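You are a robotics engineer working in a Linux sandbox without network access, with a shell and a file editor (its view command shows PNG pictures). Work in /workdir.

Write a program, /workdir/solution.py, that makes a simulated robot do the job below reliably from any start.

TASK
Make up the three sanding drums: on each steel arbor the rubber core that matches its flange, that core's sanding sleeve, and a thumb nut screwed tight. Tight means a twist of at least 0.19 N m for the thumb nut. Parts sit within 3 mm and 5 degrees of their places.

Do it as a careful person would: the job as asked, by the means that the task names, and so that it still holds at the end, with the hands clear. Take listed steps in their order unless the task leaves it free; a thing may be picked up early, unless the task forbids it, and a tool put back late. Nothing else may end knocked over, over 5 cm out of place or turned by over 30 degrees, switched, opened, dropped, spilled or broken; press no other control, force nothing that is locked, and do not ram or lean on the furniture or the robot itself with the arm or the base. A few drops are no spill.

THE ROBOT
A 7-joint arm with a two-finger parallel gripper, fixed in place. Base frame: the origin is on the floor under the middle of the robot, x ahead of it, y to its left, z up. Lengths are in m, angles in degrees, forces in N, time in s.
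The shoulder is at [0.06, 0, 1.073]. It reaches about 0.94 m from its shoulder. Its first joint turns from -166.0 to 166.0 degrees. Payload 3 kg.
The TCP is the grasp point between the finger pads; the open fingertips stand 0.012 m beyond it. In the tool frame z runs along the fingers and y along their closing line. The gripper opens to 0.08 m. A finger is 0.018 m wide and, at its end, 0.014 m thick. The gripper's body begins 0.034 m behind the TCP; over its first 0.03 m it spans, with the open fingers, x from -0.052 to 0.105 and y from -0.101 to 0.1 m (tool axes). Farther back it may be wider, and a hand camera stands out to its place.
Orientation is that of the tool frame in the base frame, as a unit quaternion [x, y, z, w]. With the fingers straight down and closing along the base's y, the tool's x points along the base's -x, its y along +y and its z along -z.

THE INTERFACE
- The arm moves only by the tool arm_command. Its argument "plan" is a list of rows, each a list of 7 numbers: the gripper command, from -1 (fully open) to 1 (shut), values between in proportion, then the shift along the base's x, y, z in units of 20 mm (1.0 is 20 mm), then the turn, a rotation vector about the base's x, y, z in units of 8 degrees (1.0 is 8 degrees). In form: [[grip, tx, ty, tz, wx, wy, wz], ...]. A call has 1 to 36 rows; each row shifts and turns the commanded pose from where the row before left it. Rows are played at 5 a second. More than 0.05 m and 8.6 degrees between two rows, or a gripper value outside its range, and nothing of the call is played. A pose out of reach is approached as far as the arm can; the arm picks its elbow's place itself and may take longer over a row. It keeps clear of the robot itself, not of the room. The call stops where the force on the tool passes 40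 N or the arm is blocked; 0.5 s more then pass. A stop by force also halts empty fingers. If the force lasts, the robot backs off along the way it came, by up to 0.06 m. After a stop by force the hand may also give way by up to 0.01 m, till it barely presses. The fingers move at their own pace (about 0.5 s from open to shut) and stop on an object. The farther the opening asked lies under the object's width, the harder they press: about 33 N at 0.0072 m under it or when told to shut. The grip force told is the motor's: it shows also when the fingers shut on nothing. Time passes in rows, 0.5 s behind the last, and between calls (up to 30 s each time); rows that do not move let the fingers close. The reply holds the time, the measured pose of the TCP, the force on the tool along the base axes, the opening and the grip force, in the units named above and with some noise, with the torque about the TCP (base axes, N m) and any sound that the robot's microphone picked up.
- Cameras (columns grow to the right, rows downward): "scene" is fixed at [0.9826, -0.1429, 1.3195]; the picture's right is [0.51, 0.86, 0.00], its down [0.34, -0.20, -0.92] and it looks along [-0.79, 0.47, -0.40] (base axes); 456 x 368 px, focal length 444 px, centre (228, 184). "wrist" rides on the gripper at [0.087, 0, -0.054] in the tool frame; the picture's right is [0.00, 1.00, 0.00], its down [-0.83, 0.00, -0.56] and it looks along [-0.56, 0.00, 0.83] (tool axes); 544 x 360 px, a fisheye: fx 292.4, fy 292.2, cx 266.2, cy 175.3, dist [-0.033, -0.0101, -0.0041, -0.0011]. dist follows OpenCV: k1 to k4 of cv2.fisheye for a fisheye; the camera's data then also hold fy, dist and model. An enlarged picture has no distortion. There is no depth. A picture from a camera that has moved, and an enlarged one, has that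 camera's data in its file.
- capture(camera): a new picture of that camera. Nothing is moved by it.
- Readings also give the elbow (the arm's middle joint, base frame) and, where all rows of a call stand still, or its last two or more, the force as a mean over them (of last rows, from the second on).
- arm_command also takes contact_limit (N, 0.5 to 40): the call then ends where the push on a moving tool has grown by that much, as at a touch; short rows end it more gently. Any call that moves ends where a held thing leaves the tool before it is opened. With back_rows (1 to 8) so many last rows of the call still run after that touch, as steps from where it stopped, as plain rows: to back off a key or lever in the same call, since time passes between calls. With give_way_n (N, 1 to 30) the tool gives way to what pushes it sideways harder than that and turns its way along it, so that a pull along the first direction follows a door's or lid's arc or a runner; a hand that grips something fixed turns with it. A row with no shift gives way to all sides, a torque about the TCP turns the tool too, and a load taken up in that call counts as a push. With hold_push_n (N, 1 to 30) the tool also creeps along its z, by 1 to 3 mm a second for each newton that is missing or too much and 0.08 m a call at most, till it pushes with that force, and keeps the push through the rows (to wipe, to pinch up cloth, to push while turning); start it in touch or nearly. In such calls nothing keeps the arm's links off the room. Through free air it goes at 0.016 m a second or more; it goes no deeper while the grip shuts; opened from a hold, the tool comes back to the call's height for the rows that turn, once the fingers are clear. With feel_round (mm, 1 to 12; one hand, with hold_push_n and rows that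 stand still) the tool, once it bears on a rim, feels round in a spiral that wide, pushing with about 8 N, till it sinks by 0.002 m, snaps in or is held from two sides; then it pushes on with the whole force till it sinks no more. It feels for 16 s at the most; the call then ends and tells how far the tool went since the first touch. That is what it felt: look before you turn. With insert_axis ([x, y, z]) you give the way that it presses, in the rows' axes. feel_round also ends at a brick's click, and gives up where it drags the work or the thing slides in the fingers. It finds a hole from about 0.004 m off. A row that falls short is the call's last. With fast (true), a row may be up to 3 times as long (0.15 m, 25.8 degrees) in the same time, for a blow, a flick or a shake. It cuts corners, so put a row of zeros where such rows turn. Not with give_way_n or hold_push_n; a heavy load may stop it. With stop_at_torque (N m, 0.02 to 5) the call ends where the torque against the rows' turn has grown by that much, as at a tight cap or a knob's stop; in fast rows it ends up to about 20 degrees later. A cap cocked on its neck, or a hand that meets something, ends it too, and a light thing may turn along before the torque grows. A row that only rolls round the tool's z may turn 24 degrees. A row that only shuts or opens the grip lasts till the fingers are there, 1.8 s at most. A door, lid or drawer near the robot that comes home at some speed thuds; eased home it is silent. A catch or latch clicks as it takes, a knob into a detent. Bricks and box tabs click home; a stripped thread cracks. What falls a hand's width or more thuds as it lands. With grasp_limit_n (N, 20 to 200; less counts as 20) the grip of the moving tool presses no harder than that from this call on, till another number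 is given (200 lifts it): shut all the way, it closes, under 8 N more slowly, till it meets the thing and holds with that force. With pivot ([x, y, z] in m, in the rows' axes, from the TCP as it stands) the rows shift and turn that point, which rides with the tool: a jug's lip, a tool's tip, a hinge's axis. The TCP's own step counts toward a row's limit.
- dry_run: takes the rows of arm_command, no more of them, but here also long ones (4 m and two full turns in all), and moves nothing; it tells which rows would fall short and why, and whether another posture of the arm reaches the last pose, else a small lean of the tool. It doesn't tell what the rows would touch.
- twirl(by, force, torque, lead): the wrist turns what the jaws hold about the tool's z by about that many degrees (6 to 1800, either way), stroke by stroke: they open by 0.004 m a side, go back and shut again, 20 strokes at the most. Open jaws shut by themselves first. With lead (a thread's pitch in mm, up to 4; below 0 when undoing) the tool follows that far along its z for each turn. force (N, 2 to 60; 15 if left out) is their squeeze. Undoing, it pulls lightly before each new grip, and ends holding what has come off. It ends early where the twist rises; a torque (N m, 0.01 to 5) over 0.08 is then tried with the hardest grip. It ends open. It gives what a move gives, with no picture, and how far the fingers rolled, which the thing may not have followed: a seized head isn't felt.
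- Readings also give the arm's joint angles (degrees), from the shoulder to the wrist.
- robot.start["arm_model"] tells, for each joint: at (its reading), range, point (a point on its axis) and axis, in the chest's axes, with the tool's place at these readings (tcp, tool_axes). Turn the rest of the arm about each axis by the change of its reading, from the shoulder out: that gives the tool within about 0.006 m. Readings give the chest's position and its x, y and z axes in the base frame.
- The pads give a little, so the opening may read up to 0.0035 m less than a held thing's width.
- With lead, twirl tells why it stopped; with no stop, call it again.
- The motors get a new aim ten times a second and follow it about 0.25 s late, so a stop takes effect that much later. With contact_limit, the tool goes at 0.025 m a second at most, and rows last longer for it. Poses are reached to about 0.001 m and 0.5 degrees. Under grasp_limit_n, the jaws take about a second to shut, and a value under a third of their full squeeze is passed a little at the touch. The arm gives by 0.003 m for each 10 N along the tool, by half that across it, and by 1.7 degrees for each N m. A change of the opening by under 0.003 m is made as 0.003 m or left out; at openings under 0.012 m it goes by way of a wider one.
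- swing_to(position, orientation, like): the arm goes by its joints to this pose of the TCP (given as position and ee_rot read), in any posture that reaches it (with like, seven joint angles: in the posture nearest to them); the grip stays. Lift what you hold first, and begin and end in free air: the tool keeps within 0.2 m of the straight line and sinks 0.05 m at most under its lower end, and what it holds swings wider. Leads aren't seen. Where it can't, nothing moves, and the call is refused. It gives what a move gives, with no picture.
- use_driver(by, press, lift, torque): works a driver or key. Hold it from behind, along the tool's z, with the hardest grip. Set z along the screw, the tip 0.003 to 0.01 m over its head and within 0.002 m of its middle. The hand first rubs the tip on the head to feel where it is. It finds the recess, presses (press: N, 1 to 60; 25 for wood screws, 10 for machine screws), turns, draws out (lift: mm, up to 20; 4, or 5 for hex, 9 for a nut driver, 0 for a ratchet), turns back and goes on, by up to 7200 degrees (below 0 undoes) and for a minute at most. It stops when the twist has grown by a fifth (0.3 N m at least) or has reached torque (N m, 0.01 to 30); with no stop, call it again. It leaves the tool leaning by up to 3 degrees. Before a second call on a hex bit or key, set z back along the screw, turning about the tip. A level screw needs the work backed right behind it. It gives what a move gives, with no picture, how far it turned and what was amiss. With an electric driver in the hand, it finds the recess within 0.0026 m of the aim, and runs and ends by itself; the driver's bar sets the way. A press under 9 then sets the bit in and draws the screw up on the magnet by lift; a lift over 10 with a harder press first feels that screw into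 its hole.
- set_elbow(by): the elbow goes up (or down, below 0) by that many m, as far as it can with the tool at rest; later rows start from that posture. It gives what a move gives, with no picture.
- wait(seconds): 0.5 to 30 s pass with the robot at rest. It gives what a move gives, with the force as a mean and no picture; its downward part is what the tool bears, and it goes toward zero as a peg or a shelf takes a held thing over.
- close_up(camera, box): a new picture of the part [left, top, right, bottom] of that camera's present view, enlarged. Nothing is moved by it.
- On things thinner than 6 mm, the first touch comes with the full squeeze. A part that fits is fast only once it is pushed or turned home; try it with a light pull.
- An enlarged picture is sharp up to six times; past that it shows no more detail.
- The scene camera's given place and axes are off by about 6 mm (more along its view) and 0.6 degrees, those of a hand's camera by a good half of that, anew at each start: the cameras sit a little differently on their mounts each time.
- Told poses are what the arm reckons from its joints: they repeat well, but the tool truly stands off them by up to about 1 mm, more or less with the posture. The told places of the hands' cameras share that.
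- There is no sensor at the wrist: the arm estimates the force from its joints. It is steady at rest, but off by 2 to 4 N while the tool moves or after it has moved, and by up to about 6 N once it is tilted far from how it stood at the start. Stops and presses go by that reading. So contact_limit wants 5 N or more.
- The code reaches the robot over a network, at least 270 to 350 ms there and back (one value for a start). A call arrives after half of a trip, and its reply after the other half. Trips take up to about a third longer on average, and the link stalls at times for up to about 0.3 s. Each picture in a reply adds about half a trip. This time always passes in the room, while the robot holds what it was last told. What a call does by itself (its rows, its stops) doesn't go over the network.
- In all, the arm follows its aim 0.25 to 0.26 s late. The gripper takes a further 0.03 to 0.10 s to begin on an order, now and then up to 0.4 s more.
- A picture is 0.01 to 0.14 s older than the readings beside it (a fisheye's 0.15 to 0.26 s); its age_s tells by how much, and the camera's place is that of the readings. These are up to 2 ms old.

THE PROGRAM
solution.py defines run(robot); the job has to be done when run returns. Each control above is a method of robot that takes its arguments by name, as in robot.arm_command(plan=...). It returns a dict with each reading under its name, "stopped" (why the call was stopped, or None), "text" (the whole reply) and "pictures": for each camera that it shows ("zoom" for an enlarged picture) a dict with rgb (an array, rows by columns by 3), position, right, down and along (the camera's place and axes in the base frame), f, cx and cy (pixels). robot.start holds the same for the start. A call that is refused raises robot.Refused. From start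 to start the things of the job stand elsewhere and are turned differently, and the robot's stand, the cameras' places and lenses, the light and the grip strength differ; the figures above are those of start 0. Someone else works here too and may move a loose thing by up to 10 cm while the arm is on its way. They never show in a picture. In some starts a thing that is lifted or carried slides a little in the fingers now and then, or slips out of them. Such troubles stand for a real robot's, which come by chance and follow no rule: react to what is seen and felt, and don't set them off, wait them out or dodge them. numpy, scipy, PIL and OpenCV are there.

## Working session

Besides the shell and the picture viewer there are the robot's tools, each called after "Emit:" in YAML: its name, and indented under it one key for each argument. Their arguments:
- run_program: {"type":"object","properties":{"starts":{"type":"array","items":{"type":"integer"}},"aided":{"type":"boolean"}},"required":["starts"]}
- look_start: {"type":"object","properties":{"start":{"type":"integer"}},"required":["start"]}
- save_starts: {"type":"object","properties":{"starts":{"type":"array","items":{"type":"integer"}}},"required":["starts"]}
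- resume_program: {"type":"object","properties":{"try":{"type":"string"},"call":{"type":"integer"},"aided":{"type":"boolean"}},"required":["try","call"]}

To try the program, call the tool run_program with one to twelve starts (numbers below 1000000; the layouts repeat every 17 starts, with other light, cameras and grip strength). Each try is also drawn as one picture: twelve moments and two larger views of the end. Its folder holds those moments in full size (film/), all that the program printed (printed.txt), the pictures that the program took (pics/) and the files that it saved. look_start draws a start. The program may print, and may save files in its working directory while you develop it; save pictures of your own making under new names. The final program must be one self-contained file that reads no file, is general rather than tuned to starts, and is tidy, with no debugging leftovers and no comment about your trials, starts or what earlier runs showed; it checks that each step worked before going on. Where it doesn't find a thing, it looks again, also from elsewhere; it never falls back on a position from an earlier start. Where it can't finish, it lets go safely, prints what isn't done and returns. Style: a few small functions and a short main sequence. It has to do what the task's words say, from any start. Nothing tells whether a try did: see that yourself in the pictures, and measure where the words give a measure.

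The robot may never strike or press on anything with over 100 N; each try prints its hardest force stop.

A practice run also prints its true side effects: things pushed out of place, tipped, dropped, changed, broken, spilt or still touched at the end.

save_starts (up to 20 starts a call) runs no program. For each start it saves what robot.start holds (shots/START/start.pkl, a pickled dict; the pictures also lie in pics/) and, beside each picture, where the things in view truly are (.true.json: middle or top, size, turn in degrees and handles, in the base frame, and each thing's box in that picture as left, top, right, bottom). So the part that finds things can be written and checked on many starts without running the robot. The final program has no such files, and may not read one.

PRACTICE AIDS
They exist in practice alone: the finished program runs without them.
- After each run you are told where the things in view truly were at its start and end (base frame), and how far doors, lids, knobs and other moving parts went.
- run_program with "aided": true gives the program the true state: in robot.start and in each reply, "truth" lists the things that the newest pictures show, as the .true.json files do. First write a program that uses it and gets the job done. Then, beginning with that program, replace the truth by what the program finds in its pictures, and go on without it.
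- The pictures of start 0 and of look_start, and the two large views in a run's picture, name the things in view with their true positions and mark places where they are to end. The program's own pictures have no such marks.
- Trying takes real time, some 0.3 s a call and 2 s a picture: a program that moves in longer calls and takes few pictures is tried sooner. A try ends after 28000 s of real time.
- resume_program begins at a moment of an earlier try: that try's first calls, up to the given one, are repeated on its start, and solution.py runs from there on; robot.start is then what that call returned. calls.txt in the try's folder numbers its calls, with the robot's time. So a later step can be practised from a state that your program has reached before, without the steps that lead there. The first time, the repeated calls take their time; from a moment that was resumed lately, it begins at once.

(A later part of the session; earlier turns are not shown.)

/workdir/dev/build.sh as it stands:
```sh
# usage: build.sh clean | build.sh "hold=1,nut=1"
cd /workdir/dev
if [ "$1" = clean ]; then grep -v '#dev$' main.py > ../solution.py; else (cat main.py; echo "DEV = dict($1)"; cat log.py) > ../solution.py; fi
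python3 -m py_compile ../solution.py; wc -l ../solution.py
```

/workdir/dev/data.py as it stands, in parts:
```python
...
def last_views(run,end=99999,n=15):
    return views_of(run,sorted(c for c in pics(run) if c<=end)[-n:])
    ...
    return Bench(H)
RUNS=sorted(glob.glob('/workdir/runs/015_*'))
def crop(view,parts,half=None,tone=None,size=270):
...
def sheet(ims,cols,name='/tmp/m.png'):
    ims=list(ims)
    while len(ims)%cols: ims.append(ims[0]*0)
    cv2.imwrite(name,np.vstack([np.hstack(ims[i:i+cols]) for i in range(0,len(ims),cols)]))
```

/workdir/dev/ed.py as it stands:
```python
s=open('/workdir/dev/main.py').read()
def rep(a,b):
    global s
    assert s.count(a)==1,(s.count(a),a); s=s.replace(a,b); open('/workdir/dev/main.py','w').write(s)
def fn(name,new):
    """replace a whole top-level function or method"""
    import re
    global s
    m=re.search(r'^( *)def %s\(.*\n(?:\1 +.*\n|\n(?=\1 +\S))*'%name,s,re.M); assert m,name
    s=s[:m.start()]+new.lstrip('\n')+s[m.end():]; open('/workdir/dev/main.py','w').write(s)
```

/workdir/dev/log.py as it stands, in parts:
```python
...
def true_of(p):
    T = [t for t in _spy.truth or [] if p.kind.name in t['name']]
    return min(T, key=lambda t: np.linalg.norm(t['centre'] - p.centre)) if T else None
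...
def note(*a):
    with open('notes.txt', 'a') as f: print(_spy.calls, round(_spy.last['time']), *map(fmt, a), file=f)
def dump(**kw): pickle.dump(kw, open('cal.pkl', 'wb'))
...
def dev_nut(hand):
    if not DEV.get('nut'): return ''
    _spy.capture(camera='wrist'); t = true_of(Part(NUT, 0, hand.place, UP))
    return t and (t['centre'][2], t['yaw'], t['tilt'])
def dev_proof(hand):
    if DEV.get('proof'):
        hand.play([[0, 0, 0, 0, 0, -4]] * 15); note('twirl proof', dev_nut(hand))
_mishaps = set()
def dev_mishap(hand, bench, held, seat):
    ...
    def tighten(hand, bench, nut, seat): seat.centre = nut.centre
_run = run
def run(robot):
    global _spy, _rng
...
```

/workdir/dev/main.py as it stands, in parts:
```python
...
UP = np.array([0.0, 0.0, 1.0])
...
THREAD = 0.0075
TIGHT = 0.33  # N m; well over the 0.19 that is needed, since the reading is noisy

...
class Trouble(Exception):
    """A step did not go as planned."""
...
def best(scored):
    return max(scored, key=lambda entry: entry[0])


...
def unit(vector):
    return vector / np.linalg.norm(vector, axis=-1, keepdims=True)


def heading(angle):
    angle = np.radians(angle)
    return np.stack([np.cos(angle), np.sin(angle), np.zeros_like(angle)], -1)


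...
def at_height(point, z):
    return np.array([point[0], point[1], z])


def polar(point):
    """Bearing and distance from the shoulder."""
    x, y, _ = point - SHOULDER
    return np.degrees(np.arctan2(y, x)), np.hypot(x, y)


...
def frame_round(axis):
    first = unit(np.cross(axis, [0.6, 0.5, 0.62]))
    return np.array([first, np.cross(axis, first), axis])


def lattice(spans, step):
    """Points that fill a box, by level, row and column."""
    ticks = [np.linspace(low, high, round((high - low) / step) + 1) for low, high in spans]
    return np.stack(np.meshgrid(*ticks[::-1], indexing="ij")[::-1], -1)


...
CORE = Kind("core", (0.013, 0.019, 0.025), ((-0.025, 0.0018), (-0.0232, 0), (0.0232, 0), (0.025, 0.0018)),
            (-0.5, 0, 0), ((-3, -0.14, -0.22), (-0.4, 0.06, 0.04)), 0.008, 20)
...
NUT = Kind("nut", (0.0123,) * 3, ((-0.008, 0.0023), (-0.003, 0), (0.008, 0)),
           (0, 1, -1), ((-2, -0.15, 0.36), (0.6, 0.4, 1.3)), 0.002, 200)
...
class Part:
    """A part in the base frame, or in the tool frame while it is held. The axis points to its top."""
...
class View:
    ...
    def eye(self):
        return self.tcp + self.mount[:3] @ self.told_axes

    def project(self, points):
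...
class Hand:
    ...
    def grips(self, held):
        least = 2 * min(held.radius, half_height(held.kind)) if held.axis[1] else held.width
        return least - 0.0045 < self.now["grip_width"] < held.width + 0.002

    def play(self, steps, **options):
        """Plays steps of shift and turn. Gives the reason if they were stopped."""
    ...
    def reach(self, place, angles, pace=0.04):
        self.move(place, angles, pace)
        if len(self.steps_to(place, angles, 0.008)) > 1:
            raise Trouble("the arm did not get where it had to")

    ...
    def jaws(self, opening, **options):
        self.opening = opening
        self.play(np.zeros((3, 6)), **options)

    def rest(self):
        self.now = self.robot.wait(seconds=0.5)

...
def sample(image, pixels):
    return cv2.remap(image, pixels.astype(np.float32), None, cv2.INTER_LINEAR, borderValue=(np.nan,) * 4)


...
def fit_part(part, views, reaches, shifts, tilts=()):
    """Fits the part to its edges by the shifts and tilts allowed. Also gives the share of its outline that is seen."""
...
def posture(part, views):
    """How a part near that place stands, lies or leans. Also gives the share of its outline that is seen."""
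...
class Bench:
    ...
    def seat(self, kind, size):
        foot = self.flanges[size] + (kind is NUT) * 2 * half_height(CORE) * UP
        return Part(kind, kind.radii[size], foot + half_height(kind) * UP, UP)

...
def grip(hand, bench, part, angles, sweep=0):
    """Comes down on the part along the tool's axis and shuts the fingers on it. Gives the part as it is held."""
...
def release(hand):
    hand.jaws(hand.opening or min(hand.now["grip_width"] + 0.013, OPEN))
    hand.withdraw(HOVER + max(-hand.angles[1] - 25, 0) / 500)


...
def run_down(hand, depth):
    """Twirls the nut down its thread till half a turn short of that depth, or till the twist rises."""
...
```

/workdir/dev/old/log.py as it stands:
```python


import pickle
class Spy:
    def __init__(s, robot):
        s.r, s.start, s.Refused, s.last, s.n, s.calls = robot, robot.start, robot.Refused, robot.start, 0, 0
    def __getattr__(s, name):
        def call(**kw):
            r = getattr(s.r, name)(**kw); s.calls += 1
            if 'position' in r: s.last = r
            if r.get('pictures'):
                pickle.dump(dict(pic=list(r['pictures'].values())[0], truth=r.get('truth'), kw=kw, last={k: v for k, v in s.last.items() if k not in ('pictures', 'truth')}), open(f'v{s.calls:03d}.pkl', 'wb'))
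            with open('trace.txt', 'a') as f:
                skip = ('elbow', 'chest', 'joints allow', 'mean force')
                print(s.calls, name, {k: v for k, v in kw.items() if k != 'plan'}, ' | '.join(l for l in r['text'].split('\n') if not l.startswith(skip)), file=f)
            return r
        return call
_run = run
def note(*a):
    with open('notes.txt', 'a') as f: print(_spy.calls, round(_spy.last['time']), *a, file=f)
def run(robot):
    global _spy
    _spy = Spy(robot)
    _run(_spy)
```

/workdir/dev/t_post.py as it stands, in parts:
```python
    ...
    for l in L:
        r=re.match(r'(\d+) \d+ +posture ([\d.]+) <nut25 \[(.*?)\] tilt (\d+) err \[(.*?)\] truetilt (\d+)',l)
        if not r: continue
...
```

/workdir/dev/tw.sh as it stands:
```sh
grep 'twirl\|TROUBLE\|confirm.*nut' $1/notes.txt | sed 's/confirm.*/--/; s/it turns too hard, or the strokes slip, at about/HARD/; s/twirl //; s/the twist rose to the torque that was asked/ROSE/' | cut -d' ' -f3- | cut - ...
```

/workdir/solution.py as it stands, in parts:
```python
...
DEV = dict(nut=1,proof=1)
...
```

```bash
cd /workdir/runs; for s in 1 6 10 14; do echo == $s; sh ../dev/tw.sh 025_start$s 60 | sed 's/, 0)/)/g; s/(0.942, /(/g; s/stroke/s/g'; done; grep -c "out of reach" 025*/trace.txt; grep -ho "sound[^|]*" 025*/trace.txt 023*/trace.txt | sort | uniq -c | sort -rn | head -5
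```

```text
== 1
TROUBLE the held thing left the tool;--;3.6 1.12e+03 None (0.946, 177.0);0.6 860 None (0.943, 36.0);s 38.1 144 0 (-107.0);s 38.1 60.4 1 (-169.0);s 38 2.44 2 (-172.0);s 37.5 38.5 3 (-178.0);proof (179.0);--;4.3 1.09e+03 None (0.946, 161.0);1.8 890 None (0.943, -6.0);s 37.7 144 0 (-150.0);s 38.1 109 1 (143.0);s 37.6 8.65 2 (142.0);s 38.1 10.9 3 (141.0);proof (132.0);--;3.1 1.09e+03 None (0.946, -64.0);0 890 None (0.943, 127.0);s 37.8 18 1 (0.943, 109.0);s 37.9 144 1 (-34.0);s 37.7 101 2 (-104.0);s 38.2 6.32 3 (-104.0);proof (-105.0);--;
== 6
--;5.1 1.09e+03 None (0.946, -6.0);2.5 890 None (0.943, -169.0);s 31.4 144 0 (48.0);s 30.7 46.7 1 (-3.0);s 31.4 37.6 2 (-26.0);s 30.9 13.7 3 (-28.0);proof (-48.0);--;3 1.08e+03 None (0.946, -65.0);0.7 900 None (0.943, 122.0);s 30.9 144 0 (-21.0);s 31 144 0 (-141.0);s 30.9 26 1 (-141.0);s 31.2 144 1 (-141.0);s 31.6 0.421 2 (-141.0);s 30.6 144 2 (-141.0);s 30.8 88.2 3 (-141.0);proof (-141.0);--;3.1 1.09e+03 None (0.946, -19.0);0.1 890 None (0.943, 173.0);s 30.8 144 0 (29.0);s 30.9 56.8 1 (-28.0);s 31.2 66 2 (-33.0);s 31 25.7 3 (-60.0);proof (-63.0);--;
== 10
--;3.7 1.09e+03 None (0.946, -141.0);0.4 890 None (0.943, 53.0);s 30.5 144 0 (-83.0);s 30.4 110 1 (166.0);s 29.9 36.7 2 (147.0);s 29.9 8.15 3 (148.0);proof (147.0);--;4.4 1.09e+03 None (0.946, 6.0);1.7 890 None (0.943, -155.0);s 30.9 144 0 (61.0);s 29.8 66.7 1 (-7.0);s 30 31.1 2 (-35.0);s 29.9 3.75 3 (-35.0);proof (-46.0);--;3.8 1.09e+03 None (0.946, -99.0);1.1 890 None (0.943, 91.0);s 29.9 144 0 (-53.0);s 30.2 143 0 (-116.0);s 29.9 120 1 (140.0);s 30.6 144 1 (140.0);s 30 144 1 (140.0);s 30.3 4.35 2 (140.0);s 29.9 2.57 3 (140.0);proof (140.0);--;
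== 14
TROUBLE the fingers did not close on the core;--;4.7 1.09e+03 None (0.946, 33.0);2.5 890 None (0.943, -129.0);s 36.8 144 0 (87.0);s 36.8 56.3 1 (29.0);s 36.8 4.25 2 (25.0);s 37.2 2.18 3 (23.0);proof (19.0);--;5.1 1.08e+03 None (0.946, 150.0);3.1 900 None (0.943, -28.0);s 36.9 144 0 (-172.0);s 36.9 61.6 1 (133.0);s 36.7 5.39 2 (131.0);s 36.7 6.51 3 (131.0);proof (127.0);--;5.7 1.08e+03 None (0.946, -56.0);1.3 900 None (0.943, 122.0);s 37.1 144 0 (-21.0);s 36.7 99.6 1 (-126.0);s 37.2 10.3 2 (-127.0);s 37.2 11 3 (-127.0);proof (-127.0);--;
025_start1/trace.txt:0
025_start10/trace.txt:0
025_start14/trace.txt:0
025_start6/trace.txt:0
```

```bash
cd /workdir/dev; python3 - <<'E'
from ed import *
rep("TIGHT = 0.33  # N m", "TIGHT = 0.3  # N m")
fn('tighten', '''
def wring(hand):
    """Gives the nut one stroke. Gives whether it took the full twist, and then firms it by a short turn more."""
    step = [0, 0, 0, 0, 0, -4]
    if tight := "torque" in (hand.play([step] * 32, stop_at_torque=TIGHT) or ""):
        hand.play([step] * 6)
    return tight


def tighten(hand, bench, nut, seat):
    """Runs the nut down, and turns it on with the hardest grip till it has been felt to be tight four times."""
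    angles = polar(seat.centre)[0] + 90, 0
    held, times_tight = grip(hand, bench, nut, angles), 0
    tcp = at_height(hand.place, seat.centre[2] + held.centre[2])
    run_down(hand, nut.centre[2] - seat.centre[2])
    for _ in range(20):
        hand.jaws(held.opening)
        hand.reach(tcp, angles)
        hand.jaws(0, grasp_limit_n=NUT.squeeze)
        if not hand.grips(held):
            break
        times_tight += wring(hand)
        note("twirl stroke", hand.now["finger_force"], angles[0] - hand.angles[0], times_tight, dev_nut(hand))  #dev
        if times_tight == 4:
            dev_proof(hand, held, tcp, angles)  #dev
            return release(hand)
    raise Trouble("the nut did not come tight")
''')
s=open('log.py').read()
a=s.index("def dev_proof"); b=s.index("_mishaps = set()")
s=s[:a]+'''def dev_proof(hand, held, tcp, angles):
    if DEV.get('proof'):
        def torque(): return np.mean([(hand.rest(), hand.now['wrist_torque'][2])[1] for _ in range(4)])
        hand.jaws(held.opening); hand.reach(tcp, (angles[0] - 70, 0)); base = torque(); hand.jaws(0)
        out = [dev_nut(hand)[1]]
        for _ in range(12):
            hand.play([[0, 0, 0, 0, 0, 1.5]] * 2); out.append('%.2f/%d' % (torque() - base, dev_nut(hand)[1] - out[0]))
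        note('twirl proof', *out)
'''+s[b:]
s=s.replace("_run = run\n",'''if DEV.get('askew'):
    _plan, _askewed = plan_grasp, set()
    def plan_grasp(bench, part, seat):
        global YAWS
        key, keep = (part.kind.name, round(seat.centre[1], 2)), YAWS
        if abs(part.axis[2]) < 0.2 and key not in _askewed and _rng.random() < DEV['askew']:
            aim = _rng.uniform(0.3, 1)
            YAWS = [y for y in keep if abs(abs(heading(polar(part.centre)[0] + y + 90) @ part.axis) - aim) < 0.1]
        _askewed.add(key) if abs(part.axis[2]) < 0.2 else 0
        try: return _plan(bench, part, seat)
        finally: YAWS = keep
_run = run
''')
open('log.py','w').write(s)
E
sh build.sh "hold=1,notwirl=1,mishap=0.4,askew=0.8"
```

```text
1005 ../solution.py
```

Emit:
run_program:
  starts: [5,9,3,16]
  aided: true

```text
start 5: the program ran to its end; ended at 1515 s after 803 calls; force stops 0; side effects: none; picture: runs/026_start5/film.png
truly, at the start (base frame, m): small drum core middle [0.44, 0.119, 0.885], turned -71.0 degrees; small sanding sleeve middle [0.383, 0.128, 0.884], turned 16.0 degrees; medium drum core middle [0.487, 0.398, 0.885], turned 55.0 degrees; medium sanding sleeve middle [0.371, -0.068, 0.884], turned -98.0 degrees; large drum core middle [0.451, 0.232, 0.885], turned 174.0 degrees; large sanding sleeve middle [0.448, -0.064, 0.884], turned 168.0 degrees; thumb nut middle [0.415, 0.065, 0.868], turned 155.0 degrees; thumb nut middle [0.657, 0.351, 0.868], turned -167.0 degrees; thumb nut middle [0.513, -0.027, 0.868], turned 162.0 degrees; pencil middle [0.605, 0.13, 0.864], turned -85.0 degrees; vice jaw middle [0.334, -0.25, 0.93], slid to 0.0 (shut 0.0, open 0.08); vice screw bar middle [0.259, -0.25, 0.906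], turned to 0.0 degrees (shut 0.0, open 200.0); pine offcut middle [0.62, 0.3, 0.87], turned -80.0 degrees; open wax tin middle [0.65, -0.1, 0.871], turned -90.0 degrees
truly, at the end (base frame, m): small drum core middle [0.514, 0.235, 0.909], turned -152.0 degrees; small sanding sleeve middle [0.514, 0.235, 0.908], turned 61.0 degrees; medium drum core middle [0.514, 0.158, 0.909], turned 34.0 degrees; medium sanding sleeve middle [0.514, 0.158, 0.908], turned 14.0 degrees; large drum core middle [0.514, 0.07, 0.909], turned 79.0 degrees; large sanding sleeve middle [0.514, 0.069, 0.908], turned -175.0 degrees; thumb nut middle [0.514, 0.158, 0.949], turned -37.0 degrees; thumb nut middle [0.514, 0.235, 0.949], turned -106.0 degrees; thumb nut middle [0.514, 0.07, 0.949], turned 92.0 degrees; pencil middle [0.605, 0.13, 0.864], turned -85.0 degrees; pine offcut middle [0.62, 0.3, 0.87], turned -80.0 degrees; sanding disc middle [0.826, 0.09, 0.99], turned to 0.0 degrees (shut 0.0, open 360.0); dowel pin middle [0.72, 0.306, 0.894], turned -90.0 degrees; dowel tin middle [0.72, 0.32, 0.88], turned -90.0 degrees; open wax tin middle [0.65, -0.1, 0.871], turned -90.0 degrees; rough spacer block middle [0.655, 0.435, 0.87], turned 2.0 degrees
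truly, parts that move: vice jaw slides from 0 (shut) to 80 (open) mm: 0 at the start, 0 to 0 on the way, 0 at the end; vice screw bar turns from 0 (shut) to 200 (open) degrees: 0 at the start, 0 to 0 on the way, 0 at the end; sanding disc turns from 0 (shut) to 360 (open) degrees: 0 at the start, 0 to 0 on the way, 0 at the end; sander switch turns from -10 (shut) to 10 (open) degrees: -10 at the start, -10 to -10 on the way, -10 at the end
Trouble with a core: practice drop
A core was not found.
Trouble with a sleeve: practice drop
Trouble with a nut: practice drop
The small drum is done.
The medium drum is done.
The large drum is done.

start 9: the program ran to its end; ended at 2608 s after 1407 calls; force stops 0; side effects: none; picture: runs/026_start9/film.png
truly, at the start (base frame, m): small drum core middle [0.32, 0.302, 0.885], turned -161.0 degrees; small sanding sleeve middle [0.393, 0.284, 0.884], turned 145.0 degrees; medium drum core middle [0.45, 0.55, 0.885], turned -1.0 degrees; medium sanding sleeve middle [0.467, 0.053, 0.884], turned 75.0 degrees; large drum core middle [0.355, 0.379, 0.885], turned 71.0 degrees; large sanding sleeve middle [0.336, 0.125, 0.884], turned 112.0 degrees; thumb nut middle [0.513, 0.417, 0.868], turned 96.0 degrees; thumb nut middle [0.384, 0.207, 0.868], turned -154.0 degrees; thumb nut middle [0.405, 0.101, 0.868], turned -107.0 degrees; pine offcut middle [0.57, 0.4, 0.87], turned -80.0 degrees; pencil middle [0.555, 0.23, 0.864], turned -85.0 degrees; dowel pin middle [0.658, 0.427, 0.894], turned -90.0 degrees; rough spacer block middle [0.605, 0.535, 0.87], turned 2.0 degrees; dowel pin middle [0.67, 0.406, 0.894], turned -90.0 degrees; dowel pin middle [0.682, 0.427, 0.894], turned -90.0 degrees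; dowel tin middle [0.67, 0.42, 0.88], turned -90.0 degrees
truly, at the end (base frame, m): small drum core middle [0.464, 0.335, 0.909], turned 14.0 degrees; small sanding sleeve middle [0.464, 0.335, 0.908], turned -140.0 degrees; medium drum core middle [0.464, 0.258, 0.909], turned -43.0 degrees; medium sanding sleeve middle [0.464, 0.258, 0.908], turned 159.0 degrees; large drum core middle [0.464, 0.169, 0.909], turned -62.0 degrees; large sanding sleeve middle [0.464, 0.169, 0.908], turned 111.0 degrees; thumb nut middle [0.464, 0.17, 0.949], turned 35.0 degrees; thumb nut middle [0.464, 0.335, 0.949], turned -77.0 degrees; thumb nut middle [0.464, 0.258, 0.949], turned 126.0 degrees; pencil middle [0.555, 0.23, 0.864], turned -85.0 degrees; pine offcut middle [0.57, 0.4, 0.87], turned -80.0 degrees; sanding disc middle [0.776, 0.19, 0.99], turned to 0.0 degrees (shut 0.0, open 360.0); dowel pin middle [0.67, 0.406, 0.894], turned -90.0 degrees; dowel pin middle [0.658, 0.427, 0.894], turned -90.0 degrees; dowel pin middle [0.682, 0.427, 0.894], turned -90.0 degrees; dowel tin middle [0.67, 0.42, 0.88], turned -90.0 degrees
truly, parts that move: sanding disc turns from 0 (shut) to 360 (open) degrees: 0 at the start, 0 to 0 on the way, 0 at the end; vice jaw slides from 0 (shut) to 80 (open) mm: 0 at the start, 0 to 0 on the way, 0 at the end; sander switch turns from -10 (shut) to 10 (open) degrees: -10 at the start, -10 to -10 on the way, -10 at the end; vice screw bar turns from 0 (shut) to 200 (open) degrees: 0 at the start, 0 to 0 on the way, 0 at the end
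Trouble with a core: practice drop
Trouble with a core: stopped in row 11: the held thing left the tool; the commanded pose is now the measured one
Trouble with a core: practice drop
Trouble with a core: practice drop
Trouble with a sleeve: practice drop
Trouble with a nut: practice drop
Trouble with a nut: the arm did not get where it had to
Trouble with a nut: stopped in row 3: the arm was blocked (hand on something outside); the commanded pose is now the measured one
Trouble with a nut: the fingers did not close on the nut
The small drum is done.
The medium drum is done.
The large drum is done.

start 3: the program ran to its end; ended at 2479 s after 1376 calls; force stops 0; side effects: none; picture: runs/026_start3/film.png
truly, at the start (base frame, m): small drum core middle [0.491, 0.379, 0.885], turned -165.0 degrees; small sanding sleeve middle [0.702, -0.001, 0.884], turned -72.0 degrees; medium drum core middle [0.54, 0.448, 0.885], turned 123.0 degrees; medium sanding sleeve middle [0.527, -0.048, 0.884], turned 80.0 degrees; large drum core middle [0.574, 0.336, 0.885], turned -74.0 degrees; large sanding sleeve middle [0.486, 0.127, 0.884], turned -143.0 degrees; thumb nut middle [0.612, 0.232, 0.868], turned 90.0 degrees; thumb nut middle [0.404, 0.397, 0.868], turned -1.0 degrees; thumb nut middle [0.424, 0.04, 0.868], turned -77.0 degrees; vice jaw middle [0.384, -0.25, 0.93], slid to 0.0 (shut 0.0, open 0.08); vice screw bar middle [0.309, -0.25, 0.906], turned to 0.0 degrees (shut 0.0, open 200.0); open wax tin middle [0.7, -0.1, 0.871], turned -90.0 degrees
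truly, at the end (base frame, m): small drum core middle [0.564, 0.235, 0.909], turned 179.0 degrees; small sanding sleeve middle [0.563, 0.234, 0.908], turned -74.0 degrees; medium drum core middle [0.565, 0.158, 0.909], turned 148.0 degrees; medium sanding sleeve middle [0.565, 0.158, 0.908], turned 103.0 degrees; large drum core middle [0.564, 0.069, 0.909], turned -142.0 degrees; large sanding sleeve middle [0.564, 0.069, 0.908], turned 179.0 degrees; thumb nut middle [0.561, 0.123, 0.888], turned -19.0 degrees; thumb nut middle [0.564, 0.158, 0.949], turned -46.0 degrees; thumb nut middle [0.564, 0.235, 0.949], turned -62.0 degrees; pencil middle [0.655, 0.13, 0.864], turned -85.0 degrees; pine offcut middle [0.67, 0.3, 0.87], turned -80.0 degrees; sanding disc middle [0.876, 0.09, 0.99], turned to 0.0 degrees (shut 0.0, open 360.0); dowel pin middle [0.77, 0.306, 0.894], turned -90.0 degrees; dowel pin middle [0.758, 0.327, 0.894], turned -90.0 degrees; dowel pin middle [0.782, 0.327, 0.894], turned -90.0 degrees; dowel tin middle [0.77, 0.32, 0.88], turned -90.0 degrees
truly, parts that move: vice jaw slides from 0 (shut) to 80 (open) mm: 0 at the start, 0 to 0 on the way, 0 at the end; vice screw bar turns from 0 (shut) to 200 (open) degrees: 0 at the start, 0 to 0 on the way, 0 at the end; sanding disc turns from 0 (shut) to 360 (open) degrees: 0 at the start, 0 to 0 on the way, 0 at the end; sander switch turns from -10 (shut) to 10 (open) degrees: -10 at the start, -10 to -10 on the way, -10 at the end
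Trouble with a core: practice drop
Trouble with a sleeve: practice drop
Trouble with a sleeve: practice drop
Trouble with a nut: practice drop
Trouble with a nut: the nut is no longer where it was
Trouble with a nut: the nut is no longer where it was
Trouble with a nut: stopped in row 26: the force on the tool changed by as much as was asked; the commanded pose now lies on the row's line, as far along as the tool got
Trouble with a nut: the nut is no longer where it was
Trouble with a nut: the nut is no longer where it was
Trouble with a nut: the nut is no longer where it was
Trouble with a nut: the nut is no longer where it was
Trouble with a nut: the nut is no longer where it was
Trouble with a nut: the nut is no longer where it was
Trouble with a nut: the nut is no longer where it was
Trouble with a nut: stopped in row 26: the force on the tool changed by as much as was asked; the commanded pose now lies on the row's line, as far along as the tool got
Trouble with a nut: the nut is no longer where it was
Trouble with a nut: stopped in row 25: the force on the tool changed by as much as was asked; the commanded pose now lies on the row's line, as far along as the tool got
The small drum is done.
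The medium drum is done.
The large drum is not done: nut.

start 16: the program ran to its end; ended at 2038 s after 1131 calls; force stops 0; side effects: drum nut0 on the floor; drum core medium was dropped, not set down; drum nut0 was dropped, not set down; drum nut2 was dropped, not set down; picture: runs/026_start16/film.png
truly, at the start (base frame, m): small drum core middle [0.478, 0.356, 0.885], turned -173.0 degrees; small sanding sleeve middle [0.631, -0.002, 0.884], turned 90.0 degrees; medium drum core middle [0.641, 0.425, 0.885], turned -74.0 degrees; medium sanding sleeve middle [0.486, -0.005, 0.884], turned 37.0 degrees; large drum core middle [0.535, 0.427, 0.885], turned -129.0 degrees; large sanding sleeve middle [0.482, 0.138, 0.884], turned -179.0 degrees; thumb nut middle [0.56, 0.25, 0.868], turned 90.0 degrees; thumb nut middle [0.436, 0.216, 0.868], turned -144.0 degrees; thumb nut middle [0.552, 0.093, 0.868], turned -166.0 degrees
truly, at the end (base frame, m): small drum core middle [0.614, 0.285, 0.909], turned -176.0 degrees; small sanding sleeve middle [0.615, 0.285, 0.908], turned 114.0 degrees; medium drum core middle [0.615, 0.208, 0.909], turned 62.0 degrees; medium sanding sleeve middle [0.615, 0.208, 0.908], turned 93.0 degrees; large drum core middle [0.614, 0.12, 0.909], turned -154.0 degrees; large sanding sleeve middle [0.614, 0.12, 0.908], turned -163.0 degrees; thumb nut middle [-0.043, 0.241, 0.008], turned 146.0 degrees; thumb nut middle [0.614, 0.12, 0.949], turned -164.0 degrees; thumb nut middle [0.614, 0.285, 0.949], turned -93.0 degrees; pencil middle [0.698, 0.179, 0.864], turned -80.0 degrees; pine offcut middle [0.746, 0.364, 0.87], turned -106.0 degrees
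truly, parts that move: sanding disc turns from 0 (shut) to 360 (open) degrees: 0 at the start, 0 to 0 on the way, 0 at the end; vice jaw slides from 0 (shut) to 80 (open) mm: 0 at the start, 0 to 0 on the way, 0 at the end; sander switch turns from -10 (shut) to 10 (open) degrees: -10 at the start, -10 to -10 on the way, -10 at the end; vice screw bar turns from 0 (shut) to 200 (open) degrees: 0 at the start, 0 to 0 on the way, 0 at the end
Trouble with a core: practice drop
Trouble with a sleeve: practice drop
Trouble with a sleeve: practice drop
Trouble with a sleeve: practice drop
Trouble with a nut: practice drop
Trouble with a nut: practice drop
A nut was not found.
A nut was not found.
The small drum is done.
The medium drum is not done: nut.
The large drum is done.
```

```bash
cd /workdir/runs; f() { grep -v '^\S* \S* \(still\|rack\|core\|sleeve\|nut\|spot \)' $1/notes.txt | sed 's/the force on the tool changed by as much as was asked/TOUCH/; s/ err \[[^]]*\]//'; }; echo == 5; f 026_start5 | sed -n '4,22p' | cut -c1-150; echo == 9; f 026_start9 | awk '/MISHAP/{n++} n>=5' | grep -v spots | head -32 | cut -c1-130; echo == askew; for s in 5 9 3 16; do f 026_start$s | grep -A7 'askew -\?\(0\.[1-9]\|1$\)' | grep -v 'close\|spots' | cut -d' ' -f3- | cut -c1-100 | grep 'plan\|grip\|lower\|TROUBLE\|posture' | sed 's/ \[[^]]*\] tilt/ tilt/' | tr '\n' ';' | cut -c1-1500; echo; done
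```

```text
== 5
107 165 MISHAP
108 167 TROUBLE practice drop
157 238 spots 0.79 [462.8 185.0 876.0] 1 [292.4 -94.3 868.0] 0.999 [292.5 -154.3 908.0] 0.696 [301.1 43.7 868.0] 0.688 [448.3 -61.0 892.0]
166 260    posture 0.341 <core26 [459.3 193.4 879.7] tilt 109 truetilt 61>
176 284    posture 0.206 <core26 [307.0 -98.4 871.4] tilt 144>
185 308    posture 0.232 <core26 [294.3 -171.7 916.5] tilt 90>
194 330    posture 0.352 <core26 [314.8 28.2 859.1] tilt 90>
250 414 spots 0.808 [462.8 185.0 876.0] 0.996 [292.4 -103.3 892.0] 0.999 [292.5 -145.3 924.0] 0.858 [304.3 -46.3 868.0] 0.757 [292.0 73.7 884.0]
259 437    posture 0.229 <core26 [467.6 186.7 863.2] tilt 157 truetilt 61>
269 463    posture 0.199 <core26 [276.2 -120.5 885.4] tilt 151>
278 486    posture 0.201 <core26 [273.2 -152.7 945.3] tilt 89>
287 508    posture 0.255 <core26 [314.6 -30.3 858.3] tilt 90>
296 531    posture 0.197 <core26 [307.5 57.6 878.5] tilt 107>
298 542 plan -0.0649 45 0 0 <core38 [486.5 398.1 885.0] tilt 0 truetilt 0> askew 0
301 546 close 0.918 <core38 [486.4 397.8 885.0] tilt 0 truetilt 0> [-0.2 -0.2 0.0]
304 556 grip 0.0364 20.4 [-0.2 0.1 0.0]
308 563 hold <core38 [514.4 159.4 992.1] tilt 0 truetilt 1> [0.0 -0.0 15.0] [0.3 -0.0 -100.0]
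309 566 lower 48 0.159 [0.8 0.5 57.8] TOUCH
310 573 feel [0.1 -0.5 0.1] it sank and bears again, or is held from two sides ['chest axes: [[1.0, 0.0, 0.0], [0.0, 1.0, 0.0], [0.0, 0.0, 1.0]]', 'it
== 9
792 1470 MISHAP
793 1472 TROUBLE practice drop
851 1562    posture 0.541 <nut25 [411.5 160.9 869.8] tilt 166 truetilt 180>
853 1570 plan -7.14 -39 -28 0 <nut25 [411.5 160.9 869.8] tilt 166 truetilt 180> askew 0.125
856 1579 close 0.487 <nut25 [410.5 161.0 869.8] tilt 166 truetilt 180> [-0.9 0.1 0.0]
859 1589 grip 0.0238 20.9 [-0.4 -0.2 0.2]
861 1593 aside -0.153 [343.7 408.1 873.3]
864 1600 hold <nut25 [344.2 408.3 1007.2] tilt 90 truetilt 102> [0.4 0.0 9.3] [64.0 12.8 75.8]
866 1609 lower 66 49.8 [-1.0 0.5 0.8] TOUCH
924 1702    posture 0.634 <nut25 [345.0 409.6 872.1] tilt 90 truetilt 90>
926 1711 plan -0.973 66 30 0 <nut25 [345.0 409.6 872.1] tilt 90 truetilt 90> askew -0.00472
929 1717 close 0.525 <nut25 [345.2 409.6 872.1] tilt 90 truetilt 90> [0.2 0.1 0.0]
932 1727 grip 0.0243 21.4 [0.2 0.8 0.4]
936 1737 hold <nut25 [464.3 258.4 1036.5] tilt 0 truetilt 180> [1.7 0.0 9.1] [-85.9 -0.0 -51.1]
938 1744 lower -42 -59.3 [0.4 -0.2 -1.7] None
939 1752 feel [1.4 -0.5 -7.9] it sank and bears again, or is held from two sides ['chest axes: [[1.0, 0.0, 0.0001], [0.0, 1.0, 0.0
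941 1755 TROUBLE the arm did not get where it had to
999 1845    posture 0.665 <nut25 [464.1 258.7 943.3] tilt 179 truetilt 180>
1001 1854 plan -6.63 15 -31 0 <nut25 [464.1 258.7 943.3] tilt 180 truetilt 180> askew 0
1004 1861 close 0.763 <nut25 [463.4 257.9 943.3] tilt 180 truetilt 180> [-0.7 -0.8 0.0]
1007 1868 grip 0.024 21 [0.1 0.2 0.3]
1009 1871 aside -0.121 [343.7 408.1 874.4]
1012 1877 hold <nut25 [343.6 408.9 1027.8] tilt 100 truetilt 108> [2.8 -0.0 11.4] [51.1 0.0 85.9]
1014 1887 lower 66 50 [-0.7 1.0 0.7] TOUCH
1072 1979    posture 0.611 <nut25 [341.0 410.0 872.2] tilt 90 truetilt 90>
1074 1988 plan -0.973 66 30 0 <nut25 [341.0 410.0 872.2] tilt 90 truetilt 90> askew -0.00608
1077 1994 close 0.533 <nut25 [340.7 409.7 872.2] tilt 90 truetilt 90> [-0.3 -0.3 0.0]
1080 2005 grip 0.0243 21 [0.1 -0.1 -0.4]
1084 2015 hold <nut25 [463.7 258.2 1037.0] tilt 0 truetilt 179> [1.5 0.0 8.1] [-86.1 -0.0 -50.9]
1086 2021 lower -42 -59.4 [0.0 -0.3 -1.5] None
1087 2028 feel [0.5 0.1 -7.1] it sank and bears again, or is held from two sides ['chest axes: [[1.0, 0.0, 0.0001], [0.0, 1.0, 0.0
1089 2033 TROUBLE the arm was blocked (hand on something outside)
== askew

plan -6.37 126 0 0 <core26 tilt 91 truetilt 90> askew 0.892;grip 0.0521 20.9 [-0.5 0.1 0.4];lower 84 3.48 [0.7 -0.1 -0.3] None;   posture 0.717 <core26 tilt 90 truetilt 90>;plan -6.15 36 0 0 <core38 tilt 90 truetilt 90> askew 0.428;grip 0.0378 20.7 [0.1 -0.4 0.6];lower 75 0.437 [0.4 0.1 -1.4] None;   posture 0.683 <core38 tilt 90 truetilt 90>;plan -7.14 -39 -28 0 <nut25 tilt 166 truetilt 180> askew 0.125;grip 0.0238 20.9 [-0.4 -0.2 0.2];lower 66 49.8 [-1.0 0.5 0.8] TOUCH;   posture 0.634 <nut25 tilt 90 truetilt 90>;

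plan -6.12 60 0 0 <core38 tilt 90 truetilt 90> askew 0.944;grip 0.0528 19.2 [-0.7 0.2 0.8];lower 84 -0.0982 [0.2 0.5 -1.2] TOUCH;   posture 0.819 <core38 tilt 89 truetilt 90>;plan -69.7 87 -10 -0.0215 <nut25 tilt 159 truetilt 180> askew 0.347;TROUBLE the nut is no longer where it was;   posture 0.593 <nut25 tilt 158 truetilt 180>;plan -72.8 87 -10 -0.0215 <nut25 tilt 158 truetilt 180> askew 0.368;TROUBLE the nut is no longer where it was;   posture 0.613 <nut25 tilt 176 truetilt 180>;plan -43.6 162 45 0 <nut25 tilt 180 truetilt 180> askew 0;grip stopped [-28.3 3.9 27.7];plan -75.4 87 -10 -0.0215 <nut25 tilt 160 truetilt 180> askew 0.332;TROUBLE the nut is no longer where it was;   posture 0.574 <nut25 tilt 157 truetilt 180>;plan -80 54 -10 0.0215 <nut25 tilt 157 truetilt 180> askew 0.366;TROUBLE the nut is no longer where it was;   posture 0.596 <nut25 tilt 157 truetilt 180>;plan -81.6 87 -10 -0.0215 <nut25 tilt 157 truetilt 180> askew 0.384;TROUBLE the nut is no longer where it was;   posture 0.601 <nut25 tilt 159 truetilt 180>;plan -65.9 87 -10 -0.0215 <nut25 tilt 159 truetilt 180> askew 0.363;TROUBLE the nut is no longer where it was;   posture 0.607 <nut25 tilt 171 truetilt 180>;plan -49.2 87 -10 -0.0215 <nut25 tilt 171 truetilt 180> askew 0.103;TROUBLE the nut is no longer where it was;   posture 0.582 <nut25 tilt 157 truetilt 180>;plan -79.6 54 -10 0.0215 <nut25 tilt 157 truetilt 180> askew 0.371;TROUBLE the nut is no longer where it was;   posture 0.573 <nut25 tilt 154

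plan -6.15 18 0 0 <core38 tilt 90 truetilt 90> askew -0.517;grip 0.0395 20.9 [0.2 -0.5 0.7];lower 102 -0.00091 [0.1 -0.4 -1.4] None;   posture 0.855 <core38 tilt 91 truetilt 90>;
```

```bash
cd /workdir/dev; for d in ../runs/0{16,18,20,21,23,25,26}_*; do echo -n "${d: -11}:$(grep -o 'finger_force: [0-9.]*' $d/trace.txt | cut -d' ' -f2 | sort -n | tail -1) "; done; echo; cat > t_v.py <<'E'
from data import *
ims=[]
for d,call,p in (('026_start9',924,Part(NUT,.0123,np.array([.345,.4096,.868]),UP)),('026_start9',1072,Part(NUT,.0123,np.array([.341,.41,.868]),UP)),('026_start5',166,Part(CORE,.013,np.array([.4628,.185,.876]),UP))):
    V=last_views('/workdir/runs/'+d,call,3); s,q=posture(p,V); print(true_of(q))
    s2,q2=fit_part(replace(q,axis=-q.axis),V,(0.006, 0.004, 0.002, 0.001, 0.001),0.005*np.eye(3),0.3*frame_round(q.axis)[:2]); note('flip',s2,q2)
    ims+=[crop(v,[q,q2][:1+(p.kind is NUT)],size=300) for v in V]
sheet(ims,3)
E
python3 t_v.py
```

```text
/016_start1:38.7 016_start11:37.5 016_start12:32.5 016_start13:25.5 /016_start2:36.8 /016_start7:33.5 018_start11:37.6 /018_start7:33.6 020_start12:32.5 020_start13:25.7 /020_start2:36.8 /020_start7:34.0 /021_start0:33.6 /021_start3:25.9 /021_start4:31.4 /021_start5:35.3 /021_start8:31.9 /021_start9:21.9 /023_start0:33.6 023_start10:30.6 023_start14:37.6 023_start15:31.6 /023_start5:35.8 /023_start8:31.6 /025_start1:38.7 025_start10:30.9 025_start14:37.5 /025_start6:31.7 026_start16:22.5 /026_start3:25.7 /026_start5:35.4 /026_start9:21.8 
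   posture 0.633 <nut25 [344.9 409.6 872.1] tilt 90 err [-0.1 -0.4 -0.9] truetilt 90>
{'name': 'thumb nut', 'centre': [0.345, 0.41, 0.873], 'size': [0.025, 0.025, 0.016], 'yaw': 31.0, 'tilt': 90, 'foot_top_z': [0.855, 0.89]}
flip 0.579 <nut25 [344.2 410.3 872.7] tilt 89 err [-0.8 0.3 -0.3] truetilt 90>
   posture 0.613 <nut25 [341.0 410.0 872.2] tilt 90 err [0.0 0.0 -0.8] truetilt 90>
{'name': 'thumb nut', 'centre': [0.341, 0.41, 0.873], 'size': [0.025, 0.025, 0.016], 'yaw': 31.0, 'tilt': 90, 'foot_top_z': [0.859, 0.886]}
flip 0.525 <nut25 [340.4 410.6 872.9] tilt 92 err [-0.6 0.6 -0.1] truetilt 90>
   posture 0.339 <core26 [459.3 193.4 879.7] tilt 109 err [1.3 -0.6 -2.3] truetilt 61>
{'name': 'small drum core', 'centre': [0.458, 0.194, 0.882], 'size': [0.026, 0.026, 0.05], 'yaw': -84.0, 'tilt': 61, 'foot_top_z': [0.856, 0.908]}
flip 0.569 <core26 [458.4 194.3 882.4] tilt 119 err [0.4 0.3 0.4] truetilt 61>
```

View /tmp/m.png

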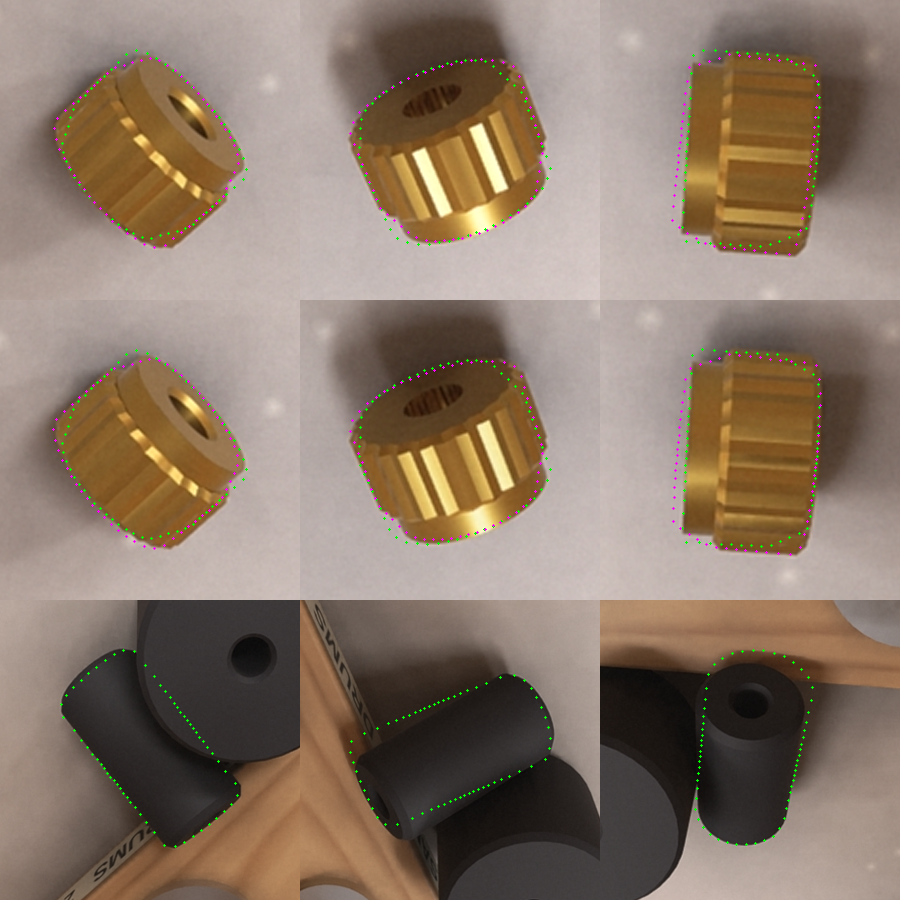

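```bash
cd /workdir/dev; cat > t_dir.py <<'E'
from data import *
m=sys.modules['m']; m.note=lambda *a:0
import os
if not os.path.exists('/tmp/nutcases.pkl'):
  cases=[]
  for d in sorted(glob.glob('/workdir/runs/02[0136]_*')):
    seen=set()
    for l in open(d+'/notes.txt'):
        r=re.match(r'(\d+) \d+ +posture ([\d.]+) <nut25 \[(.*?)\] tilt (\d+) err \[(.*?)\] truetilt (\d+)',l)
        if not r: continue
        c=np.array(r[3].split(),float)/1000; key=tuple(np.round(c-np.array(r[5].split(),float)/1000,2))
        if key in seen: continue
        seen.add(key)
        V=last_views(d,int(r[1]),3); s,p=posture(Part(NUT,0.0123,c,UP),V); tt=int(r[6])
        if tt>150: p.axis=-UP
        elif tt<30: p.axis=UP
        elif '026_start9' in d and int(r[1]) in (924,1072): p.axis=-p.axis
        cases.append((d,int(r[1]),p.centre,p.axis,tt))
  pickle.dump(cases,open('/tmp/nutcases.pkl','wb'))
cases=pickle.load(open('/tmp/nutcases.pkl','rb'))
profs=[NUT.profile,((-0.008,0.0018),(-0.003,0),(0.007,0),(0.008,0.001)),((-0.008,0.0023),(-0.003,0),(0.007,0),(0.008,0.001)),((-0.0078,0.0021),(-0.0025,0.0002),(0.0068,0.0002),(0.0078,0.0012))]
for d,call,c,a,tt in cases:
    V=last_views(d,call,3); out=[]
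    for pr in profs:
        K=replace(NUT,profile=pr)
        r=[max(fit_part(Part(K,.0123,c+e*a,w*a),V,(0.004,0.002,0.001,0.001),0.005*np.eye(3),0.3*frame_round(a)[:2])[0] for e in (-.001,.001)) for w in (1,-1)]
        out.append('%.2f %+.2f'%(r[0],r[0]-r[1]))
    print(d[-11:],call,tt,' | '.join(out))
E
python3 t_dir.py | sort -k3 -n
```

```text
/020_start2 328 0 0.76 +0.02 | 0.70 +0.01 | 0.69 +0.01 | 0.54 +0.01
/021_start4 1038 0 0.78 +0.01 | 0.73 +0.03 | 0.71 -0.01 | 0.58 +0.04
/021_start4 1286 0 0.83 +0.01 | 0.76 -0.01 | 0.74 -0.02 | 0.60 +0.05
/021_start4 1349 0 0.80 -0.01 | 0.79 +0.04 | 0.76 -0.01 | 0.65 +0.04
/021_start5 809 0 0.75 -0.01 | 0.67 -0.02 | 0.66 -0.02 | 0.54 -0.01
/021_start8 942 0 0.73 -0.01 | 0.65 -0.01 | 0.62 -0.02 | 0.51 -0.00
/021_start9 1289 0 0.76 +0.00 | 0.70 +0.02 | 0.68 -0.02 | 0.56 +0.00
/023_start0 333 0 0.79 -0.02 | 0.70 -0.02 | 0.70 -0.03 | 0.58 +0.05
/023_start0 400 0 0.78 -0.01 | 0.71 -0.01 | 0.69 -0.02 | 0.55 -0.00
/023_start0 494 0 0.75 +0.08 | 0.71 +0.05 | 0.59 -0.06 | 0.48 -0.08
/026_start9 1303 0 0.73 +0.00 | 0.65 -0.02 | 0.64 -0.03 | 0.52 -0.01
020_start13 538 0 0.70 +0.16 | 0.71 +0.10 | 0.64 +0.04 | 0.54 -0.00
023_start10 336 0 0.74 +0.14 | 0.72 +0.09 | 0.65 +0.01 | 0.52 -0.07
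023_start14 300 0 0.69 +0.08 | 0.66 +0.02 | 0.56 -0.06 | 0.47 -0.06
023_start14 785 0 0.75 +0.16 | 0.76 +0.13 | 0.68 +0.03 | 0.52 -0.07
023_start15 339 0 0.79 +0.16 | 0.76 +0.10 | 0.66 -0.01 | 0.49 -0.10
/026_start5 583 65 0.65 +0.10 | 0.73 +0.16 | 0.67 +0.13 | 0.53 +0.04
/021_start3 1064 90 0.68 +0.12 | 0.71 +0.12 | 0.70 +0.13 | 0.60 +0.05
/021_start3 619 90 0.58 +0.10 | 0.59 +0.09 | 0.55 +0.08 | 0.52 +0.07
/021_start3 681 90 0.55 +0.08 | 0.56 +0.09 | 0.55 +0.08 | 0.52 +0.08
/021_start4 1420 90 0.69 +0.12 | 0.71 +0.12 | 0.69 +0.13 | 0.54 +0.03
/021_start8 1109 90 0.68 +0.13 | 0.63 +0.09 | 0.59 +0.06 | 0.57 +0.10
/021_start8 1179 90 0.66 +0.14 | 0.67 +0.14 | 0.65 +0.11 | 0.53 -0.02
/021_start8 1313 90 0.64 +0.16 | 0.66 +0.14 | 0.63 +0.12 | 0.57 +0.04
/026_start9 1220 90 0.66 +0.05 | 0.74 +0.08 | 0.69 +0.07 | 0.59 +0.05
/026_start9 924 90 0.58 -0.06 | 0.60 -0.01 | 0.55 -0.03 | 0.56 +0.04
026_start16 702 90 0.70 +0.09 | 0.76 +0.10 | 0.71 +0.10 | 0.61 +0.07
/021_start3 994 180 0.73 +0.06 | 0.72 +0.11 | 0.64 +0.06 | 0.59 +0.07
/021_start5 885 180 0.67 +0.13 | 0.65 +0.05 | 0.66 +0.09 | 0.74 +0.35
/021_start8 1030 180 0.68 +0.08 | 0.67 +0.06 | 0.66 +0.12 | 0.58 +0.04
/021_start8 1243 180 0.68 +0.05 | 0.68 +0.09 | 0.61 +0.07 | 0.59 +0.06
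/026_start3 608 180 0.61 +0.11 | 0.58 +0.09 | 0.55 +0.08 | 0.53 +0.07
/026_start5 510 180 0.70 +0.06 | 0.69 +0.09 | 0.66 +0.10 | 0.60 +0.07
/026_start9 851 180 0.53 +0.05 | 0.54 +0.08 | 0.50 +0.06 | 0.53 +0.06
/026_start9 999 180 0.67 +0.16 | 0.62 +0.15 | 0.54 +0.13 | 0.48 +0.07
026_start16 629 180 0.53 +0.06 | 0.54 +0.13 | 0.49 +0.09 | 0.44 +0.04
```

```bash
cd /workdir/dev; cat > t_dir2.py <<'E'
from data import *
m=sys.modules['m']; m.note=lambda *a:0
cases=pickle.load(open('/tmp/nutcases.pkl','rb'))
def cue(part,views,r=0.0114,h=0.0062):
    t=0
    for view in views:
        side=unit(np.cross(part.axis,part.centre-view.eye))
        top,foot=sample(view.logs,view.project(part.centre+lattice([(-r,r),(h,h),(0,0)],2*r)[0]*np.array([[[1,1,1]],[[1,-1,1]]])@[side,part.axis,UP]))@part.kind.tone
        t+=np.nan_to_num(top-foot).mean()/len(views)
    return t
for d,call,c,a,tt in cases:
    V=last_views(d,call,3)
    r=[best(fit_part(Part(NUT,.0123,c+e*a,w*a),V,(0.004,0.002,0.001,0.001),0.005*np.eye(3),0.3*frame_round(a)[:2]) for e in (-.001,.001)) for w in (1,-1)]
    print(tt,'%+.2f'%(r[0][0]-r[1][0]),*['%+.2f'%cue(p,V) for s,p in r],end=' | ')
E
python3 t_dir2.py | tr '|' '\n' | sort -n | paste - - - -
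```

```text
 	 0 +0.00 +0.07 +0.06 	 0 +0.00 +0.11 +0.07 	 0 +0.01 +0.08 +0.06 
 0 +0.01 +0.10 +0.07 	 0 +0.02 +0.12 +0.04 	 0 +0.08 +0.19 -0.03 	 0 +0.08 +0.20 -0.04 
 0 +0.14 +0.20 +0.02 	 0 +0.16 +0.18 +0.05 	 0 +0.16 +0.19 -0.02 	 0 -0.01 +0.02 +0.08 
 0 -0.01 +0.04 +0.06 	 0 -0.01 +0.05 +0.07 	 0 -0.01 +0.06 +0.07 	 0 -0.02 +0.06 +0.05 
0 +0.16 +0.23 -0.05 	 65 +0.10 +0.41 -0.25 	 90 +0.05 +0.52 -0.46 	 90 +0.08 +0.38 -0.29 
 90 +0.09 +0.54 -0.44 	 90 +0.10 +0.35 -0.28 	 90 +0.12 +0.52 -0.48 	 90 +0.12 +0.57 -0.38 
 90 +0.13 +0.51 -0.42 	 90 +0.14 +0.54 -0.14 	 90 +0.16 +0.52 -0.31 	 90 -0.06 +0.56 -0.44 
 180 +0.05 +0.04 +0.03 	 180 +0.05 -0.03 +0.08 	 180 +0.06 +0.08 +0.09 	 180 +0.06 +0.10 +0.03 
 180 +0.06 +0.10 +0.04 	 180 +0.08 +0.06 -0.00 	 180 +0.11 +0.01 +0.04 	 180 +0.13 +0.11 -0.01 
 180 +0.16 +0.17 +0.09 			
```

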